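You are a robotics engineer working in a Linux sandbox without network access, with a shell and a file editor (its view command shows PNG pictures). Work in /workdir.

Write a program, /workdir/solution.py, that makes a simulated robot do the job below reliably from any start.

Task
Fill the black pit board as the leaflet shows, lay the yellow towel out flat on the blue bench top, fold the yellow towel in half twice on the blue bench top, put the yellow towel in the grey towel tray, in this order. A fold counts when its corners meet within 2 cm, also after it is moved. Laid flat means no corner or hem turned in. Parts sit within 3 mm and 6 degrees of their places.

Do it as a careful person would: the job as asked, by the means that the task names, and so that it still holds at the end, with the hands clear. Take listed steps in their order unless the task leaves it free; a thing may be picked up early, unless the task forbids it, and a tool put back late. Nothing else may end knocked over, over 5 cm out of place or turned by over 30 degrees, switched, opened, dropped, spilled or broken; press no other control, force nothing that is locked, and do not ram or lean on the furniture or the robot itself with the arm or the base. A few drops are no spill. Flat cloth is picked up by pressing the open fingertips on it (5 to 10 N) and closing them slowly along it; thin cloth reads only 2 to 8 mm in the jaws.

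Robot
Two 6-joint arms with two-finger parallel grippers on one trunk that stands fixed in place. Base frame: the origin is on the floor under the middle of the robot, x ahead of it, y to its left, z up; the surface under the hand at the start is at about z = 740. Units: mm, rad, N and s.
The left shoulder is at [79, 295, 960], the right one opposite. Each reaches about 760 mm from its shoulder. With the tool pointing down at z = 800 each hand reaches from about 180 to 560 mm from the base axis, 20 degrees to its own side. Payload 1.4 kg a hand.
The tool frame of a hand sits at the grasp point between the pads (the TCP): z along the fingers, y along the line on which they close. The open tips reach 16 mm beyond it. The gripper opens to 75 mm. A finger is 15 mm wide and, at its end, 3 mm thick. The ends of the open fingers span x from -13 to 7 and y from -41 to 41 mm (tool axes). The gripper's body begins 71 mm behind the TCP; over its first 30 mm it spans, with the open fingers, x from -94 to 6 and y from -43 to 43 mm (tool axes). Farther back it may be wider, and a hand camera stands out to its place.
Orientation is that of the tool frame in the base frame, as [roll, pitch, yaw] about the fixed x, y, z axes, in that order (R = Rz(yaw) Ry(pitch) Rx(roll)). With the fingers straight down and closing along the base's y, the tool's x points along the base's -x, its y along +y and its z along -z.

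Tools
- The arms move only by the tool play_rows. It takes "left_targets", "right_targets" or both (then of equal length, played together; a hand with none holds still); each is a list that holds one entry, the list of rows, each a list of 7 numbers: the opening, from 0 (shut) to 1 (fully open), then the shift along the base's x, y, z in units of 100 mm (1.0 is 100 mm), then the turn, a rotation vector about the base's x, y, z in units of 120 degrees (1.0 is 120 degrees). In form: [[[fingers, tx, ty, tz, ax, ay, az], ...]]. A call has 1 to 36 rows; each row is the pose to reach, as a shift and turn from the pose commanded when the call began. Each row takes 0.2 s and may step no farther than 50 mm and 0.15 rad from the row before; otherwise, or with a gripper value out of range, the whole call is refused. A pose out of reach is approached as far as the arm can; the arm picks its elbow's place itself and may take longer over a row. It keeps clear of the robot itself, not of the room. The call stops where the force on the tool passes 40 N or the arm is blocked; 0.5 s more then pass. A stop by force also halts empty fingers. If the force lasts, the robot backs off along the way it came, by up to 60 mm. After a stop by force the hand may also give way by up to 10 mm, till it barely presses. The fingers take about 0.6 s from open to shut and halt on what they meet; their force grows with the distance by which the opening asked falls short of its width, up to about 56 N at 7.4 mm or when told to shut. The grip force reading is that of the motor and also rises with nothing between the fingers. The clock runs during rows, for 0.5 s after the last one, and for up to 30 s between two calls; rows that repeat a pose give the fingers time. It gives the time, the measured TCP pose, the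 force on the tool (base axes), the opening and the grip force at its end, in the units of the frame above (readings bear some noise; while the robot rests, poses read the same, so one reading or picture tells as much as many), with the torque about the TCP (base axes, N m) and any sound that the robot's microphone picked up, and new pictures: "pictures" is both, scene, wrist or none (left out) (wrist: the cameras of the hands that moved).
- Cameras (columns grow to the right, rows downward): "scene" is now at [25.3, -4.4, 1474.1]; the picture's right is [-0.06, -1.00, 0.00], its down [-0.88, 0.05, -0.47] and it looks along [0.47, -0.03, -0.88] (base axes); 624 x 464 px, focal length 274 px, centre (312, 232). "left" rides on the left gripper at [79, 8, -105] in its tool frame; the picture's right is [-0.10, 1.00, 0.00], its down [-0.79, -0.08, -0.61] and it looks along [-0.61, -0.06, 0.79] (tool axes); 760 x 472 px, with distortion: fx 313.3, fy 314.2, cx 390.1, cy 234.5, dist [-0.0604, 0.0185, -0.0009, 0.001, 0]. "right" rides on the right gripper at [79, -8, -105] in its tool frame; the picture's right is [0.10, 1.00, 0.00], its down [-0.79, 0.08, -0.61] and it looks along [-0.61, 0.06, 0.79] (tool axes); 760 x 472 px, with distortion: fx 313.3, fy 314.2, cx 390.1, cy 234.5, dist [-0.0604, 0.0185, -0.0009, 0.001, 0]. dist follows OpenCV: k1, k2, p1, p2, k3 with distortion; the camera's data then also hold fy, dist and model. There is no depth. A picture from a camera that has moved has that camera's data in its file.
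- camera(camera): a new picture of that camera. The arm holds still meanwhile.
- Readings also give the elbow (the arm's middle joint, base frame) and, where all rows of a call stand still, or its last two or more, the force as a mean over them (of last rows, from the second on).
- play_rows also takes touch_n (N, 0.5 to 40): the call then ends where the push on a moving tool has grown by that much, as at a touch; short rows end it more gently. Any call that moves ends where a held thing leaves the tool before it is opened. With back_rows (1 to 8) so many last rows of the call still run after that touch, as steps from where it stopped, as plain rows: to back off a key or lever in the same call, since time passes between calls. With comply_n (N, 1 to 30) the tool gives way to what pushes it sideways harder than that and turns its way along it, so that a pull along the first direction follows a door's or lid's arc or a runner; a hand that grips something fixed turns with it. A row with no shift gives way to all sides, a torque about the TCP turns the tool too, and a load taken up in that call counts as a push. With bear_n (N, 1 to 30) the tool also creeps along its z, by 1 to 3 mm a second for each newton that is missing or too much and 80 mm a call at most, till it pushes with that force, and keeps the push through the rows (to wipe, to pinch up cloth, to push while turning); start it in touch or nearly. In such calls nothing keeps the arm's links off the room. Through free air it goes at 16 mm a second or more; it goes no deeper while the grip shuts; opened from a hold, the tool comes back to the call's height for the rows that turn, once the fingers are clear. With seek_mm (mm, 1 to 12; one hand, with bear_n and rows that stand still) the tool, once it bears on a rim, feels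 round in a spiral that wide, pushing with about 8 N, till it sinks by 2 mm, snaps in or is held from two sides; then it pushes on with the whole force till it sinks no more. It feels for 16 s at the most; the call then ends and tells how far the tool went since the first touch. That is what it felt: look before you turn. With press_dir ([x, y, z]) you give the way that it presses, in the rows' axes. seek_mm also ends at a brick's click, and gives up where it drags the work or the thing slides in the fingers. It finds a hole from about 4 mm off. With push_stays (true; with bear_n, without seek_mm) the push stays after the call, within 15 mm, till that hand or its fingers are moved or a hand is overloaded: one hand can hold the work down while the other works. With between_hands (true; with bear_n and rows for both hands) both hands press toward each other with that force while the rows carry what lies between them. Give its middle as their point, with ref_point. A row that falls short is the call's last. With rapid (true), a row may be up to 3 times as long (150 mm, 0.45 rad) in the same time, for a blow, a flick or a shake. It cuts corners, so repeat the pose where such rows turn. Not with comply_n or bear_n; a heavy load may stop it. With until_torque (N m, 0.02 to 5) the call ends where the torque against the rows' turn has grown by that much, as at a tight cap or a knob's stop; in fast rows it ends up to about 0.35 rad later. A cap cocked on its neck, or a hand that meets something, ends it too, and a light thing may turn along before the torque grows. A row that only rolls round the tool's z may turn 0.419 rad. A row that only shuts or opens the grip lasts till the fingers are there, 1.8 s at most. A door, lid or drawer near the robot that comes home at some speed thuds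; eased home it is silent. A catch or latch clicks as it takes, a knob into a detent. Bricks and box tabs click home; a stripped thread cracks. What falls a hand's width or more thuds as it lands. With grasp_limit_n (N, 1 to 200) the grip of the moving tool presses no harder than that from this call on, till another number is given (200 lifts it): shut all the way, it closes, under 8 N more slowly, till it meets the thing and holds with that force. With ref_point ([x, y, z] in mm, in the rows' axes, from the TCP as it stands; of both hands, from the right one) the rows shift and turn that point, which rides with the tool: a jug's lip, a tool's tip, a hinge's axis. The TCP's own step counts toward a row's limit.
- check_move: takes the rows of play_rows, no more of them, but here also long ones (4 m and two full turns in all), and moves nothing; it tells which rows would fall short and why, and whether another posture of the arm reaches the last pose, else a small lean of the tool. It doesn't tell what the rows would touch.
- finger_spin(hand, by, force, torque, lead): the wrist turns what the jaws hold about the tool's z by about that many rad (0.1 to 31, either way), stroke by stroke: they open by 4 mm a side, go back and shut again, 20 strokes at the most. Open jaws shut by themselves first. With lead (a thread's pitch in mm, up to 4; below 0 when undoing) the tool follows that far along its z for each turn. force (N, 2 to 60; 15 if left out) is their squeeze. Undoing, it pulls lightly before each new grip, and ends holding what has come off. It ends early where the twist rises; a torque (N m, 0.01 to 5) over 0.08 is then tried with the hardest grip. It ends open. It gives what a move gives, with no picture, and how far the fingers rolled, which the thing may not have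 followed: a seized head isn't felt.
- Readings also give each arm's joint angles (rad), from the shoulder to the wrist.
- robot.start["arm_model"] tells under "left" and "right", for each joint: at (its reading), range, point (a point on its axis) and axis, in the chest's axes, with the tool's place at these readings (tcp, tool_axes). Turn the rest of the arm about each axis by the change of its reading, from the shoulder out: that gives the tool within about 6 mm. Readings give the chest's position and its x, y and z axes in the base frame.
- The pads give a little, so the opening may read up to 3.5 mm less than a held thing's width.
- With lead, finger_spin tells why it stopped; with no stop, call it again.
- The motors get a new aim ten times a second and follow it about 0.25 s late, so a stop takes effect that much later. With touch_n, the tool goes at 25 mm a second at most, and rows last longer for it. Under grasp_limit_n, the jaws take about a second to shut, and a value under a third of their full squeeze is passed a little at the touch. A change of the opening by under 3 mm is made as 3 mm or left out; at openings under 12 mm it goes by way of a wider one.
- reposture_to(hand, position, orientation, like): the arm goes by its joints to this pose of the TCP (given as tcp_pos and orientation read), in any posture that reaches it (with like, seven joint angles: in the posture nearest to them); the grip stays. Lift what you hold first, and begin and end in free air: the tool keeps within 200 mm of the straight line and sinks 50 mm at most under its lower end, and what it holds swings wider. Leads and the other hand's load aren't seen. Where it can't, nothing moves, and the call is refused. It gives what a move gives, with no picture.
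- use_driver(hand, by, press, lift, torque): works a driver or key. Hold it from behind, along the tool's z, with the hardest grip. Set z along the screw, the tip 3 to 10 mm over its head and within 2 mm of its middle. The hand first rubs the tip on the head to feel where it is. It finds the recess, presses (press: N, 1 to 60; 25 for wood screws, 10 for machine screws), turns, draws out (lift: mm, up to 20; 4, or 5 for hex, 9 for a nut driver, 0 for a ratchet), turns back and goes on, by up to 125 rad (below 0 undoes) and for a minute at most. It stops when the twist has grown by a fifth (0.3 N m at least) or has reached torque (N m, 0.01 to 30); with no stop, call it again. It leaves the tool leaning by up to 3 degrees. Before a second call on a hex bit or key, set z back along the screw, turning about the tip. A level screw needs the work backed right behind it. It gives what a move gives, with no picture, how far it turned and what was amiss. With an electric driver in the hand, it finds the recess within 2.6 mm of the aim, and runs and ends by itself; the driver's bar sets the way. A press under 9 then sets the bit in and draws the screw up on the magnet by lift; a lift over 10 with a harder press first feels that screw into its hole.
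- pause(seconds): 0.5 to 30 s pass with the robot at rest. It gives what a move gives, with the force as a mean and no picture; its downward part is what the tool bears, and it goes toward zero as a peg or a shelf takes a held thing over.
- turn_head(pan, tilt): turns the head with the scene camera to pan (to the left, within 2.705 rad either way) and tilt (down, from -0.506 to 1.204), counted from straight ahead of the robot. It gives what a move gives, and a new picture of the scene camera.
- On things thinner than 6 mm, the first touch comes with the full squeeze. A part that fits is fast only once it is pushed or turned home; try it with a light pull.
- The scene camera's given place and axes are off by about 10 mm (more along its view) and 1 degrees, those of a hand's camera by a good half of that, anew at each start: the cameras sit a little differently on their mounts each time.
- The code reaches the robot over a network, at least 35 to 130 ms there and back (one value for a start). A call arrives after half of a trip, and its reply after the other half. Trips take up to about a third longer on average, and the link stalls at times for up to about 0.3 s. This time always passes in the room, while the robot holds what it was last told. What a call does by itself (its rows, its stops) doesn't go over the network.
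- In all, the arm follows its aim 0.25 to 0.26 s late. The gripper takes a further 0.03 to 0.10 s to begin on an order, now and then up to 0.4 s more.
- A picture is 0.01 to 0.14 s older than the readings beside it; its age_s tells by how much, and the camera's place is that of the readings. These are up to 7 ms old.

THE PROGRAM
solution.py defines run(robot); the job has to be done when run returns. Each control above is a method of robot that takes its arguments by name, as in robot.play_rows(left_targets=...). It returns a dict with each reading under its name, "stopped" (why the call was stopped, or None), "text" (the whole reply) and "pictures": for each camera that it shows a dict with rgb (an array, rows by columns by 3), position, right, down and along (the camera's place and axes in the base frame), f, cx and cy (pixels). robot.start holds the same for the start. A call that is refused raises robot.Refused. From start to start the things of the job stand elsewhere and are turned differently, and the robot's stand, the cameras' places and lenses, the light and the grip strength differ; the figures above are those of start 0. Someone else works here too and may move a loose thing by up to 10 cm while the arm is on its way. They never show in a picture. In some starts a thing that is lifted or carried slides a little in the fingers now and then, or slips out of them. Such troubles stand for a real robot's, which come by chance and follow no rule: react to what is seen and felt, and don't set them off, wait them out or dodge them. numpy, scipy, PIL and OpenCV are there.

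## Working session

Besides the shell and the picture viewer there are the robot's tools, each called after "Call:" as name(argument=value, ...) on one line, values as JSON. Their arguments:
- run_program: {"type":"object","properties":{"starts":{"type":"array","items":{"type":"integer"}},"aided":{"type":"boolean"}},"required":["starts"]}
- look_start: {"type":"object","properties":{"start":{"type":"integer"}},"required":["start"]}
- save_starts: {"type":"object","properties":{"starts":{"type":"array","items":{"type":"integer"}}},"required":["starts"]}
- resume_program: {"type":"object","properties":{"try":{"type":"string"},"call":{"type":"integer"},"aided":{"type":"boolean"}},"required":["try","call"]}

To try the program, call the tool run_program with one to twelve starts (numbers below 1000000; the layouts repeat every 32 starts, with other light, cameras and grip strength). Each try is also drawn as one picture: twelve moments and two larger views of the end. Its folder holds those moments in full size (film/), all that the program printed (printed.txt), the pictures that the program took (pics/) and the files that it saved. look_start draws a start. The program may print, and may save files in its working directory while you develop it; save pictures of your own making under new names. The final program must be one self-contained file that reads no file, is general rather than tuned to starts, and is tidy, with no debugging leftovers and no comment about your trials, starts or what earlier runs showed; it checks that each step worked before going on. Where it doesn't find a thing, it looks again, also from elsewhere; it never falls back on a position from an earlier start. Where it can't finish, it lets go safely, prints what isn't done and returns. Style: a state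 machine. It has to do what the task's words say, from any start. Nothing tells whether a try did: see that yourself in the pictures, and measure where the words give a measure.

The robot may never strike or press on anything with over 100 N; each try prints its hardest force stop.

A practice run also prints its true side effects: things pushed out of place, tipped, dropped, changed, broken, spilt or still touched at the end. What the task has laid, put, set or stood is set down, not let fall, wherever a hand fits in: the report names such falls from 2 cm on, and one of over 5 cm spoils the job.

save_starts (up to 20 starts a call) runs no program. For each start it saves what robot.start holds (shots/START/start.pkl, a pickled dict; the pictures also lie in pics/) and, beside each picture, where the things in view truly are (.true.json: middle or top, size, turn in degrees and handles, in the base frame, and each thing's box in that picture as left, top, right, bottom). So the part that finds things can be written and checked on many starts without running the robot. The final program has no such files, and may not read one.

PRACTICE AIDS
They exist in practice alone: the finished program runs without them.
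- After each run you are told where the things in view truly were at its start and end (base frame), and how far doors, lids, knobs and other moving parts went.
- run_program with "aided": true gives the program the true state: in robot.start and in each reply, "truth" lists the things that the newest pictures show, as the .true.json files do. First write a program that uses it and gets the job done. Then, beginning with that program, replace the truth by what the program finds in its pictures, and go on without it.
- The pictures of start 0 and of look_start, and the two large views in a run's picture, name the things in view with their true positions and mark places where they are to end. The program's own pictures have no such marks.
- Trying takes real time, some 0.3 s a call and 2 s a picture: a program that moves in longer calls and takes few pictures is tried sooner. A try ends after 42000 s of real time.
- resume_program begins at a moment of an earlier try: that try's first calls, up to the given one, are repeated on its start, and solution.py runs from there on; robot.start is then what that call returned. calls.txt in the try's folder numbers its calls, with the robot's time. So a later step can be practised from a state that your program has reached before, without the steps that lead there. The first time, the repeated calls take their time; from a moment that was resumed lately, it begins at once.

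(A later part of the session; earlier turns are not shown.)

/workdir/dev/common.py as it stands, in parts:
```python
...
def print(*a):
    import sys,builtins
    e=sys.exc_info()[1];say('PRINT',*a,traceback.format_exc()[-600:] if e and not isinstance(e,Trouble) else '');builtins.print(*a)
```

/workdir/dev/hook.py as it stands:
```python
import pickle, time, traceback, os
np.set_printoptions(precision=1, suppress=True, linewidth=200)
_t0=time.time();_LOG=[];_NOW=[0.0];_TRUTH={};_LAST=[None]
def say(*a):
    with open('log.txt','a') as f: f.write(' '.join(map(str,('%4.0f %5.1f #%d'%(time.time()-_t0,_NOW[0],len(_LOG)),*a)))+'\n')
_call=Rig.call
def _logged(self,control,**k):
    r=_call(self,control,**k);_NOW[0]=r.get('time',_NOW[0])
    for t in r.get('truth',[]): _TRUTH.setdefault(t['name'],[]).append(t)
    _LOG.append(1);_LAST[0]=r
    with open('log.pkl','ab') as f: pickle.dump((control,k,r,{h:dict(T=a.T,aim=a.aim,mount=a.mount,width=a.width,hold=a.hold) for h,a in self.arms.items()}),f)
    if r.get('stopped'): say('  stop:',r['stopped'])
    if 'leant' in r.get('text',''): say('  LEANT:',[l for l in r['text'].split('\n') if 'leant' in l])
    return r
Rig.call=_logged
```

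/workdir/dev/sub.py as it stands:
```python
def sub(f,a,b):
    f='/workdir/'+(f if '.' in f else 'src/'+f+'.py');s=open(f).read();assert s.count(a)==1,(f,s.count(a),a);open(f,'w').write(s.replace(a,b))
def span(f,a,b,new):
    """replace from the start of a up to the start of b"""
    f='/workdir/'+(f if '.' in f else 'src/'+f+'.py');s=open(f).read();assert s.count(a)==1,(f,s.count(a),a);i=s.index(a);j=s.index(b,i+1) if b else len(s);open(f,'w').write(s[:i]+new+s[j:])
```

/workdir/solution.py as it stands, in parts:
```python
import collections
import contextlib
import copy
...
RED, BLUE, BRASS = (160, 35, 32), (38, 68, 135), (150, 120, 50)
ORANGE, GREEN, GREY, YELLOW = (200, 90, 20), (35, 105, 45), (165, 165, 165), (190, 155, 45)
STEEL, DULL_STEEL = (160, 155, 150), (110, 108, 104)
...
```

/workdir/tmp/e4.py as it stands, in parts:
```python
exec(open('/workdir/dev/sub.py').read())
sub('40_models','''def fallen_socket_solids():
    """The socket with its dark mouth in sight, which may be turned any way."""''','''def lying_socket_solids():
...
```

```bash
cd /workdir; cat src/80_towel.py
```

```text
# ---------------------------------------------------------------- handling the towel

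CORNER = Manner(openings=(44, 8), rolls=(9, 9), lean=22, bite=(EMPTY, 11), release=30, free=True)
TIP = CORNER._replace(bite=(EMPTY, 22), release=36)
HEM = Manner(openings=(44, 8), rolls=(9, 9), lean=12, bite=(EMPTY, 6.8), release=26)
END = Manner(openings=(44, 8), rolls=(9, 9), lean=25, bite=(4.5, 12), release=26)
STACK = Manner(openings=(56, 16), rolls=(15, 32), lean=15, bite=(6.5, 20), release=34)
WALL = Manner(openings=(36, 36), rolls=(0, 0), lean=10, bite=(0.8, 8), release=24)

# Paths of the fingertips on which hanging cloth is laid without tucking under, as (distance, height): the distance
# counts from where the held hem is to lie, towards the rest of the cloth.
DRAWING_OUT = ((365, 298), (312, 272), (222, 200), (112, 95), (50, 32), (28, 14))
REVERSING = ((-5, 298), (12, 268), (72, 252), (125, 203), (190, 115), (240, 50), (255, 18))
FOLD_LAYING = ((-45, 298), (-28, 268), (30, 252), (82, 202), (125, 138), (100, 100), (56, 62), (35, 26), (33, 16))
FOLD_ROLL = -27
USUAL_FACING = rad(-150)
INSET = 15
RUN_UP = 60  # the bench that a hanging hem needs before the line on which it is to lie

# Where the upper corners go in the first fold, from the lower ones (ahead, left). The upper hem is laid slack because
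# it becomes the inner layer, which has the shorter way round the second fold.
CORNER_OFFSETS = np.array([[-10.5, 1.5, 0], [-13.5, 7.5, 0]])
OVERREACH = {"left": 0.0, "right": 3.5}  # how much farther ahead a hand leaves the end that it folds over
DRAWING_HEIGHT = 52
DRAWING_ROLLS = (32, 16, 0, 0, 0, 0, 0, 0)
CENTRING = ((0.2, 36, 28), (0.7, 36, 12), (1.1, 22, 0))  # share of the way, height, roll

Place = collections.namedtuple("Place", "cost middle turn")


def square(middle, turn, side=SHEET):
    """A square's corners, anticlockwise from the near left one."""
    return middle + side / 2 * np.array([[-1, 1, 0], [-1, -1, 0], [1, -1, 0], [1, 1, 0]]) @ rz(turn).T


def strip_of(sheet, setback, sidestep):
    """The corners of the strip that a sheet gives, when its hems come to lie so far behind and beside the near one."""
    left = unit(sheet[0] - sheet[1])
    ahead = np.cross(left, UP)
    hems = (sheet[0] + sheet[1]) / 2 + setback * ahead + sidestep * left
    return hems + SHEET / 2 * np.array([left, -left, ahead - left, ahead + left])


def curve(*controls):
    """Points along a cubic Bezier curve, and its bearing at each."""
    t = np.array([0, 0.1, 0.25, 0.4, 0.55, 0.7, 0.82, 0.92, 1])[:, None]
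    a, b, c, d = controls
    first, second = ((1 - t) ** 2 * p + 2 * t * (1 - t) * q + t**2 * r for p, q, r in ((a, b, c), (b, c, d)))
    return first + t * (second - first), np.array([bearing(way) for way in second - first])


def is_flat(towel, slack=0):
    sides = norm(sides_of(towel.quad()), axis=1)
    return towel.area > SHEET * (SHEET - 5 - slack) and towel.flaw() < 12 and abs(sides - SHEET).max() < 10 + slack


def is_strip(towel):
    sides = norm(sides_of(towel.quad()), axis=1) - np.array([1, 0.5, 1, 0.5]) * SHEET
    return 0.48 < towel.area / SHEET**2 < 0.54 and towel.flaw() < 18 and abs(sides).max() < 16


def is_stack(towel, slack=0):
    sides = norm(sides_of(towel.quad()), axis=1)
    fills = 0.23 < towel.area / SHEET**2 < 0.31 + slack / 500
    return fills and towel.flaw() < 16 + slack and abs(sides - 154).max() < 19 + slack


def is_askew(stack):
    """Whether a stack's nose and its open end differ in width, as they do when its layers have shifted."""
    sides = norm(sides_of(stack), axis=1)
    return abs(sides[1] - sides[3]) > 13


def lies_in(tray, towel):
    return (abs(apply(inv(tray.T), towel.rim)[:, :2]) < [122, 117]).all()


def way_in(tray, stack):
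    """The shift that takes a stack to the tray's middle. Being thick, it shows farther off than it lies."""
    return tray.spot()[0] - stack.mean(0) + [8, 0, 0]


def off_centre(tray, stack):
    return abs(way_in(tray, stack) @ tray.T[:3, :3]).max()


class Folder:
    """Plans the two folds and the way into the tray.

    The first fold leaves a strip with its open side towards the robot. The second carries the strip's right end over
    to the left one, so that the stack's closed nose faces the tray.
    """

    def __init__(self, stroker):
        self.stroker, self.scene, self.arms = stroker, stroker.scene, stroker.arms

    def first_fold(self, hem, goal):
        """The Route for letting the sheet hang by the ends of its near hem, and laying it down double up to a goal."""
        left = unit(hem[0] - hem[1])
        ahead, strokes = np.cross(left, UP), {}
        for hand, corner, end in zip(("left", "right"), hem, goal):
            inset = -INSET * SIDE[hand] * left
            stops = scoop(corner + inset, -ahead, HEM)
            points = [stops[1].point + s * ahead + UP * z for s, z in ((30, 110), (40, 220))]
            points += [end + inset + s * ahead + UP * z for s, z in FOLD_LAYING]
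            stops += [Stop(point, stops[0].heading, rad(FOLD_ROLL)) for point in points]
            strokes[self.arms[hand]] = [(0, stops)]
        return self.stroker.plan(strokes, HEM)

    def see_corners(self, towel, guesses):
        """The ends of the towel's near hem, if it lies straight and square at its full length; else None."""
        ends = [towel and towel.corner(guess, bearing(guesses[0] - guesses[1])) for guess in guesses]
        found = all(end is not None for end in ends) and -20 < norm(ends[0] - ends[1]) - SHEET < 10
        return np.array(ends) if found and towel.waviness(ends) < 9 else None

    def fold(self, strip):
        """Make the first fold. Once its lower half lies, the head sees where the held corners have to go."""
        stroker, sheet = self.stroker, self.scene.towel.quad()
        hem, goal = self.see_corners(self.scene.towel, sheet[:2]), strip[:2]
        paths = stroker.pinch(self.first_fold(sheet[:2] if hem is None else hem, goal), HEM)
        for attempt in range(3):
            stroker.carry(part_of(paths, 2 if attempt else 0, 3), 0.6, rest=2)
            stroker.carry(part_of(paths, 3, 7), 0.5)
            lower = self.see_corners(Patch.seen(stroker.rig.head_view(), *self.scene.bounds()), goal)
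            if lower is not None:
                shifts = lower - goal + CORNER_OFFSETS @ rz(bearing(lower[0] - lower[1]) - math.pi / 2).T
                closing = {arm: [shifted(T, d) for T in paths[arm][7:]] for arm, d in zip(paths, shifts)}
                return stroker.lay(closing, HEM)
        raise Trouble("the towel's lower half does not lie straight")

    def second_fold(self, strip):
        """The Route for carrying the strip's right end over onto the left one, after drawing it aside if need be."""
        lead, other = (strip[1] + strip[2]) / 2, (strip[0] + strip[3]) / 2
        along, choices = unit(other - lead), []
        taking = scoop(lead, -along, END)
        start, goal = at_height(taking[1].point, BENCH), other - 37.5 * along + 5 * unit(strip[0] - strip[3])
        for roll, draw in ((55, 0), (45, 0), (35, 0), (45, 50), (35, 50), (35, 100), (35, 150)):
            stops = [Stop(start - draw * along + UP * 22, taking[0].heading, taking[1].roll)] * (draw > 0)
            for angle in np.radians([35, 70, 110, 145, 180]):
                point = start + (goal - start) * (1 - math.cos(angle)) / 2 - draw * along
                height = 7 + 100 * math.sin(angle) + 4.5 * angle
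                stops.append(Stop(point + UP * height, taking[0].heading, min(rad(roll), 0.4 * angle)))
            choices.append(((55 - roll) / 5 + draw / 15, taking + stops))
        return self.stroker.solo(choices, END)

    def fold_over(self, route, strip):
        """Make the second fold. A thick bite has gathered more cloth, so the hand has to go farther with it."""
        ((arm, path),) = self.stroker.pinch(route, END).items()
        left, ahead = unit(strip[0] - strip[1]), unit(strip[3] - strip[0])
        trim = 1.5 * np.clip(self.stroker.bites[0] - 7.2, -2, 2) * left - OVERREACH[arm.hand] * ahead
        shares = np.linspace(0, 1, len(path))
        self.stroker.lay({arm: [shifted(T, share * trim) for T, share in zip(path, shares)]}, END)

    def stowing(self, stack):
        """The Route for taking the stack by its nose and drawing it over the rim into the tray.

        The stack trails and never hangs, and the upright hand leaves its upper layers slack: so they do not shift.
        """
        outward, start = unit(np.cross(sides_of(stack)[1], UP)), stack.mean(0)
        taking = scoop((stack[1] + stack[2]) / 2, outward, STACK)
        (tips, heading, _), (middle, turn), choices = taking[1], self.scene.tray.spot(), []
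        lead, direct = (tips - start) @ outward, bearing(middle - start)
        for quarter, askew, steering in itertools.product((-1, 0, 1), (0, -10, 10, -20, 20), (1, 0.6, 0.2)):
            swing = wrap(turn - direct, math.pi / 2) + quarter * math.pi / 2 + rad(askew)
            final, ease = level(direct + swing), norm(middle - start) / 3
            track, bearings = curve(start, start + ease * outward, middle - ease * final, middle + 5 * final)
            turns = wrap(bearings - bearing(outward))
            turns += (1 - steering) * (np.linspace(0, turns[-1], len(turns)) - turns)
            heights = np.r_[0, np.full(len(turns) - 3, DRAWING_HEIGHT), 40, 20]
            points = track + lead * np.array([level(way) for way in bearings]) + np.outer(heights, UP)
            stops = taking + list(map(Stop, points[1:], heading + turns[1:], -np.radians(DRAWING_ROLLS)))
            if abs(swing) < rad(70):
                choices.append((abs(swing) * 1.5 + abs(askew) / 15 + 1.5 * (1 - steering), stops))
        return self.stroker.solo(choices, STACK)

    def centring(self, stack):
        """The Route for drawing a stack that leans on a wall of the tray, or hangs over it, to the middle."""
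        pull, outwards = way_in(self.scene.tray, stack), unit(np.cross(sides_of(stack), UP))
        k = (outwards @ pull).argmax()
        taking = scoop(stack[k] + sides_of(stack)[k] / 2, outwards[k], STACK)
        tips, heading, _ = taking[1]
        stops = [Stop(tips + share * pull + UP * z, heading, -rad(roll)) for share, z, roll in CENTRING]
        return self.stroker.solo([(0, taking + stops)], STACK)

    def finishing(self, strip):
        """What the second fold and the way into the tray cost together."""
        fold, middles = self.second_fold(strip), (strip + strip[[1, 0, 3, 2]]) / 2
        stack = np.array([strip[0], middles[1], middles[2], strip[3]])
        with self.scene.tray.supposed(shifted(self.scene.tray.T, self.scene.way_home())):
            stow = fold and self.stowing(stack)
        return 3 * fold.cost + stow.cost if stow else math.inf

    def scheme(self, sheet):
        """The best (cost, strip) for folding a sheet that lies flat, or None."""
        ground, choices = Ground(self.scene, self.scene.things(self.scene.heap)), []
        nearest = self.scene.bounds()[0][0] + RUN_UP
        for setback, sidestep in itertools.product(range(0, 149, 24), range(-120, 121, 40)):
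            strip = strip_of(sheet, setback, sidestep)
            room = ground.room(strip.mean(0), bearing(strip[0] - strip[1]), SHEET, SHEET / 2)
            remoteness = abs(strip[:2, 0].mean() - max(335, nearest + 10))
            if remoteness < 65 and strip[:2, 0].min() > nearest and (room > 20 or not sidestep):
                choices.append((remoteness / 50 + abs(sidestep) / 120, strip))

        def effort(choice):
            later = self.finishing(choice[1])
            first = later < math.inf and self.first_fold(sheet[:2], choice[1][:2])
            return (first.cost + later) / 3 if first else math.inf

        return least_costly(choices, effort)


class Spreader:
    """Makes room for the towel and lays it out flat."""

    def __init__(self, folder):
        self.folder, self.stroker, self.scene, self.arms = folder, folder.stroker, folder.scene, folder.arms
        self.mover, self.rig = self.stroker.mover, self.stroker.rig

    def places(self, count):
        """Some places with room for the spread towel, the best first."""
        ground, found, distinct = Ground(self.scene, self.scene.things(self.scene.heap)), [], []
        middles = np.array([[x, y, BENCH] for x in range(375, 520, 10) for y in range(-300, 301, 10)], float)
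        for turn in np.radians(range(-30, 31, 10)):
            room = ground.room(middles, turn, SHEET, SHEET)
            runway = ground.room(middles + 50 * level(turn), turn, SHEET, SHEET)
            costs = abs(middles - [435, 0, BENCH]) @ [0.01, 0.006, 0] + abs(turn) * 2
            costs += np.maximum(0, 35 - room) / 10 + np.maximum(0, 10 - runway) / 40
            found += [Place(cost, middle, turn) for cost, middle in zip(costs[room > 14], middles[room > 14])]
        for place in sorted(found, key=lambda place: place.cost):
            unlike = (norm(place.middle - other.middle) + 100 * abs(place.turn - other.turn) for other in distinct)
            if len(distinct) < count and all(difference > 35 for difference in unlike):
                distinct.append(place)
        return distinct

    def make_room(self):
        """The best place for the spread towel, and the shift by which the tray has to make way for that."""
        tray, choices, rated = self.scene.tray, [], []
        others = Ground(self.scene, self.scene.things(tray))
        for shift in [np.array([x, y, 0.0]) for x in (0, 30, 60, -60, -120) for y in range(0, -181, -30)]:
            with tray.supposed(shifted(tray.T, shift)):
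                if not shift.any() or others.room(*tray.spot(), 226, 216) > 0:
                    effort = 2.5 * shift.any() + abs(shift) @ [0.02, 0.008, 0]
                    choices += [(place.cost + effort, place, shift) for place in self.places(2 if shift.any() else 6)]
        for cost, place, shift in sorted(choices, key=lambda choice: choice[0]):
            promising = len(rated) < 10 and all(cost < total for total, *_ in rated)
            if promising and (not shift.any() or self.tray_slide(shift)):
                with tray.supposed(shifted(tray.T, shift)):
                    scheme = self.folder.scheme(square(place.middle, place.turn))
                rated += [(cost + scheme[0] / 2, place, shift)] if scheme else []
        if not rated:
            raise Trouble("there is no room to spread the towel")
        return cheapest(rated)[1:]

    def is_free(self, place):
        return Ground(self.scene, self.scene.things(self.scene.heap)).room(place.middle, place.turn, SHEET, SHEET) > 8

    def make_way(self, stack):
        """The shift of the tray after which the stack can be drawn in, if possible its way home; or None."""
        tray, home = self.scene.tray, self.scene.way_home()
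        others = Ground(self.scene, self.scene.things(tray))
        nearer = [np.array([x, y, 0.0]) for x in (0, -40, -80, -120) for y in (0, 40, -40, 80)]
        for shift in [home] * int(norm(home) > 20) + sorted(nearer, key=norm):
            with tray.supposed(shifted(tray.T, shift)):
                suits = (not shift.any() or others.room(*tray.spot(), 226, 216) > 0) and self.folder.stowing(stack)
            if suits and (not shift.any() or self.tray_slide(shift)):
                return shift
        return None

    def tray_slide(self, shift):
        """The Route for sliding the tray by one of its walls, or None."""
        (middle, turn), choices = self.scene.tray.spot(), []
        for k, half in enumerate((111.5, 106.5, 111.5, 106.5)):
            outward = turn + k * math.pi / 2
            point = middle + half * level(outward) + UP * 9
            choices.append((0, [Stop(point + share * shift, outward + math.pi / 2) for share in (0, 0, 0.5, 1)]))
        return self.stroker.solo(choices, WALL, (self.scene.tray,))

    def slide_tray(self, shift):
        """Take the tray by a wall and slide it over the bench."""
        route = self.tray_slide(shift)
        if not route:
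            raise Trouble("the tray is out of reach")
        ((arm, path),) = route.paths.items()
        arm.opening = WALL.openings[0]
        self.mover.travel(arm, shifted(path[0], UP * 45), margin=20)
        for height in (22, 6, 0):
            self.rig.settle({arm: shifted(path[0], UP * height)}, tries=1, speed=0.3)
        self.stroker.pinching = route.paths
        self.rig.grip({arm: 0})
        if arm.width > WALL.bite[0]:
            self.scene.tray_touched = True
            self.rig.straight({arm: shifted(arm.true(arm.aim), shift)}, 0.25, rest=1)
        self.stroker.release(WALL.release)

    def holds(self, k, natural=0):
        """Ways of scooping up a tip of the rim, as (cost, two stops); the natural one is square to a hem."""
        tip, inward, holds = self.scene.towel.rim[k], self.scene.towel.inward(k), []
        for angle in (-45, -22, 0, 22, 45):
            outward = rz(rad(angle)) @ -inward
            stops = scoop(tip + 19 * inward + 14 / math.cos(rad(45 - abs(angle))) * outward, outward, CORNER)
            on_bench = (stops[0].point + 24 * outward)[0] > self.scene.bounds()[0][0]
            if on_bench and self.scene.towel.depth(stops[1].point) > 4:
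                holds.append((abs(angle - natural) / 22, stops))
        return holds

    def laying_points(self, laying, place):
        """Where a path for laying the towel runs at a place; farther off if the cloth would hang past the edge."""
        points = np.array([place.middle + (s - SHEET / 2) * level(place.turn) + UP * z for s, z in laying])
        spare = points[0, 0] - SHEET / 2 * abs(math.sin(place.turn)) - self.scene.bounds()[0][0]
        return points + [max(0, 25 - spare), 0, 0]

    def spreading(self, first, last, hands, laying, place):
        """The Route for taking the ends of a hem with these hands, letting the towel hang and laying it down."""
        towel, ahead, strokes = self.scene.towel, level(place.turn), {}
        laying = self.laying_points(laying, place)
        halfway = at_height((towel.rim[first] + towel.rim[last] + 2 * laying[0]) / 4, BENCH + 230)
        for hand, k, other, sense in zip(hands, (first, last), (last, first), (1, -1)):
            chord, hem = towel.rim[other] - towel.rim[k], bearing(towel.inward(k)) - sense * math.pi / 4
            across = level(place.turn - SIDE[hand] * math.pi / 2)
            swing = wrap(bearing(across) - bearing(chord))
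            if abs(swing) > rad(125):
                return None
            spin, strokes[self.arms[hand]] = swing + wrap(bearing(chord) - hem), []
            for cost, stops in self.holds(k, 45 * sense):
                (point, heading, _), final = stops[1], stops[1].heading + spin
                half, roll = SHEET / 2 - 2 - (point - towel.rim[k]) @ level(hem), level(final + math.pi / 2) @ ahead / 3
                slack = (SHEET - norm(chord)) / 4 + 8
                stops += [Stop(point + UP * 110, heading)]
                stops += [Stop(halfway - (half - slack) * rz(-swing / 2) @ across, final - spin / 2, roll / 2)]
                stops += [Stop(middle - half * across, final, roll) for middle in laying]
                strokes[self.arms[hand]].append((cost + abs(swing) / 2, stops))
        return self.stroker.plan(strokes, CORNER)

    def spread(self, laying, place, lenient):
        """Lay the towel out by two corners of a hem; tells whether any were within reach."""
        hems = self.scene.towel.hems(USUAL_FACING)
        count, doubt = (8, 8.0) if lenient else (4, 1.5)
        for _, a, b in [hem for hem in hems[:count] if hem[0] < hems[0][0] + doubt]:
            route = cheapest(self.spreading(a, b, hands, laying, place) for hands in itertools.permutations(SIDE))
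            if route:
                paths = self.stroker.pinch(route, CORNER)
                self.stroker.carry(part_of(paths, 0, 3), 0.6, rest=2)
                self.stroker.carry(part_of(paths, 3), 0.5)
                self.stroker.release(CORNER.release)
                return True
        return False

    def shake_out(self, place):
        """Let the towel hang by its far right tip and lay it down turned across, so that its layers part."""
        towel, choices = self.scene.towel, []
        for k, spin in itertools.product(towel.tips(), np.radians([-75, 75])):
            for cost, stops in self.holds(k):
                point, heading, _ = stops[1]
                stops += [Stop(point + UP * 110, heading)]
                stops += [Stop(middle, heading + spin) for middle in self.laying_points(DRAWING_OUT, place)]
                choices.append((cost + (point - towel.middle) @ [-0.04, 0.02, 0], stops))
        self.stroker.trail(self.stroker.solo(choices, TIP), TIP)

    def drag(self, pulls):
        """Pull the towel in the best of some ways, each given as (cost, index on the rim, point to pull it to)."""
        towel, choices = self.scene.towel, []
        for cost, k, goal in pulls:
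            pull = unit(goal - towel.rim[k])
            spin = np.clip(wrap(bearing(-pull) - bearing(towel.inward(k))), -1, 1) * (towel.depth(goal) < 0)
            for extra, stops in self.holds(k):
                start, heading, _ = stops[1]
                points = [start + UP * 45, (start + goal) / 2 + UP * 55, goal - 35 * pull + UP * 22, goal + UP * 14]
                stops += [Stop(point, heading + share * spin) for point, share in zip(points, (0, 0.6, 1, 1))]
                choices.append((cost + extra, stops))
        self.stroker.trail(self.stroker.solo(choices, CORNER), CORNER)

    def uncover(self, part, attempt):
        """Turn the towel's rim back from a part; if the part has not been seen, from each side in turn."""
        towel = self.scene.towel
        if not towel:
            raise Trouble(f"the {part.name} is nowhere to be seen")
        spot = towel.middle + 150 * level(attempt * rad(170)) if part.T is None else part.spot()[0]
        aside = 100 * unit(towel.middle - spot) + UP * 22
        distances = norm(towel.rim - spot, axis=1)
        self.drag([(distances[k] / 12, k, towel.rim[k] + aside) for k in np.argsort(distances)[:80:4]])

    def draw_near(self, place):
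        """Pull the towel by a hem's nearer end to the near side of its place."""
        towel = self.scene.towel
        ends = [min(hem[1:], key=lambda k: towel.rim[k, 0]) for hem in towel.hems(USUAL_FACING)[:1]]
        tips = [(norm(towel.rim[k] - place.middle + [150, 0, 0]) / 50 + 8 * (k not in ends), k) for k in towel.tips()]
        pulls = []
        for (cost, k), y in itertools.product(tips, (130, 70, 30, -10)):
            goal = place.middle + rz(place.turn) @ [-115, y, 0]
            pulls.append((cost + abs(70 - y) / 80 + max(0, 60 - norm(goal - towel.rim[k])) / 8, k, goal))
        self.drag(pulls)
```

```bash
cd /workdir; pkill -f dev/mock.py; python - <<'E'
exec(open('/workdir/dev/sub.py').read())
sub('40_models',"ORANGE, GREEN, GREY, YELLOW = (200, 90, 20), (35, 105, 45), (165, 165, 165), (190, 155, 45)","ORANGE, GREEN, GREY = (200, 90, 20), (35, 105, 45), (165, 165, 165)")
sub('10_geometry',"import collections\nimport contextlib",'''"""Fills the pit board, then lays the towel out, folds it twice and puts it in its tray.

Things are found by fitting their shapes to the pictures. Lengths are in mm, poses are 4 x 4 matrices in the base frame.
The state machine, Job, is at the end of the file.
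"""

import collections\nimport contextlib''')
E
cat dev/build.sh; dev/build.sh dev/hook.py dev/common.py dev/towel_log.py; timeout 200 python dev/mock_towel.py 3 2>&1 | tail -15; dev/build.sh; awk 'length>120' solution.py; python -m pyflakes solution.py; python -c "import solution; print('ok')"; wc solution.py
```

```text
#!/bin/bash
# build.sh [dev files...] : concatenates src (+ dev additions) into solution.py
cd /workdir
python - "$@" <<'P'
import glob,sys
parts=[open(f).read().strip('\n') for f in sorted(glob.glob('src/[0-9]*.py'))+sys.argv[1:]]
open('solution.py','w').write('\n\n\n'.join(parts)+'\n')
compile(open('solution.py').read(),'solution.py','exec')
P
grep -hoE '^(def |class )?[A-Za-z_]+( =|\(|:)' src/[0-9]*.py | sed -E 's/^(def|class) //; s/( =|\(|:)//' | sort | uniq -d | sed 's/^/DUPLICATE /'
Traceback (most recent call last):
  File "/workdir/dev/mock_towel.py", line 3, in <module>
    src=open('/workdir/dev/mock.py').read().split("runpy.run_path")[0];exec(src)
                                                                       ~~~~^^^^^
  File "<string>", line 57, in <module>
  File "<string>", line 10, in __init__
NameError: name 'YELLOW' is not defined
ok
  3043  19074 151093 solution.py
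python3.13: No module named pyflakes
```

```bash
cd /workdir; grep -n YELLOW dev/*.py | head; sed -i 's/S\.YELLOW/(190,155,45)/g; s/\bYELLOW\b/(190,155,45)/g' dev/mock.py dev/mock_towel.py; dev/build.sh dev/hook.py dev/common.py dev/towel_log.py; timeout 200 python dev/mock_towel.py 3 2>&1 | tail -15; dev/build.sh
```

```text
dev/mock.py:10:        s.S.heap.solids[0].tone=tone(YELLOW);s.head=s.start['pictures']['scene'];s.picks=0
The board is filled, and the folded towel lies in the tray.
```

```bash
cd /workdir; cat > tmp/undefined.py <<'E'
import ast,builtins,symtable,sys
src=open('solution.py').read()
top=symtable.symtable(src,'s','exec')
glob={s.get_name() for s in top.get_symbols() if s.is_assigned() or s.is_imported() or s.is_namespace()}
used=set()
def walk(t):
    for s in t.get_symbols():
        if s.is_global() and s.is_referenced():
            used.add(s.get_name())
            if s.get_name() not in glob and not hasattr(builtins,s.get_name()): print('UNDEFINED',s.get_name(),t.get_name())
    for c in t.get_children(): walk(c)
walk(top)
print('unused',sorted(glob-used))
tree=ast.parse(src)
attrs={n.attr for n in ast.walk(tree) if isinstance(n,ast.Attribute)}
for c in tree.body:
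    if isinstance(c,ast.ClassDef):
        for f in c.body:
            if isinstance(f,ast.FunctionDef) and f.name not in attrs and not f.name.startswith('__'): print('unused method',c.name,f.name)
# self.X calls that do not exist
for c in tree.body:
    if isinstance(c,ast.ClassDef):
        defined={f.name for f in c.body if isinstance(f,ast.FunctionDef)}|{t.id for f in c.body if isinstance(f,ast.Assign) for t in f.targets if isinstance(t,ast.Name)}|{f.target.id for f in c.body if isinstance(f,ast.AnnAssign)}
        for n in ast.walk(c):
            if isinstance(n,ast.Attribute) and isinstance(n.value,ast.Name) and n.value.id=='self' and isinstance(n.ctx,ast.Store): defined.add(n.attr)
        for n in ast.walk(c):
            if isinstance(n,ast.Attribute) and isinstance(n.value,ast.Name) and n.value.id=='self' and n.attr not in defined: print('self?',c.name,n.attr,[b.id for b in c.bases if isinstance(b,ast.Name)])
E
python tmp/undefined.py | sort | uniq | head -40
```

```text
self? Ground CELL []
self? Ground LOW []
self? Ring height ['Thing']
self? Ring radius ['Thing']
self? Ring rest ['Thing']
self? Ring rests ['Thing']
unused ['run']
```

```bash
cd /workdir; rm -rf src_046; cp -r src src_046; cp solution.py solution_046.py; grep -c "hook\|log(" solution.py
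```

```text
1
```

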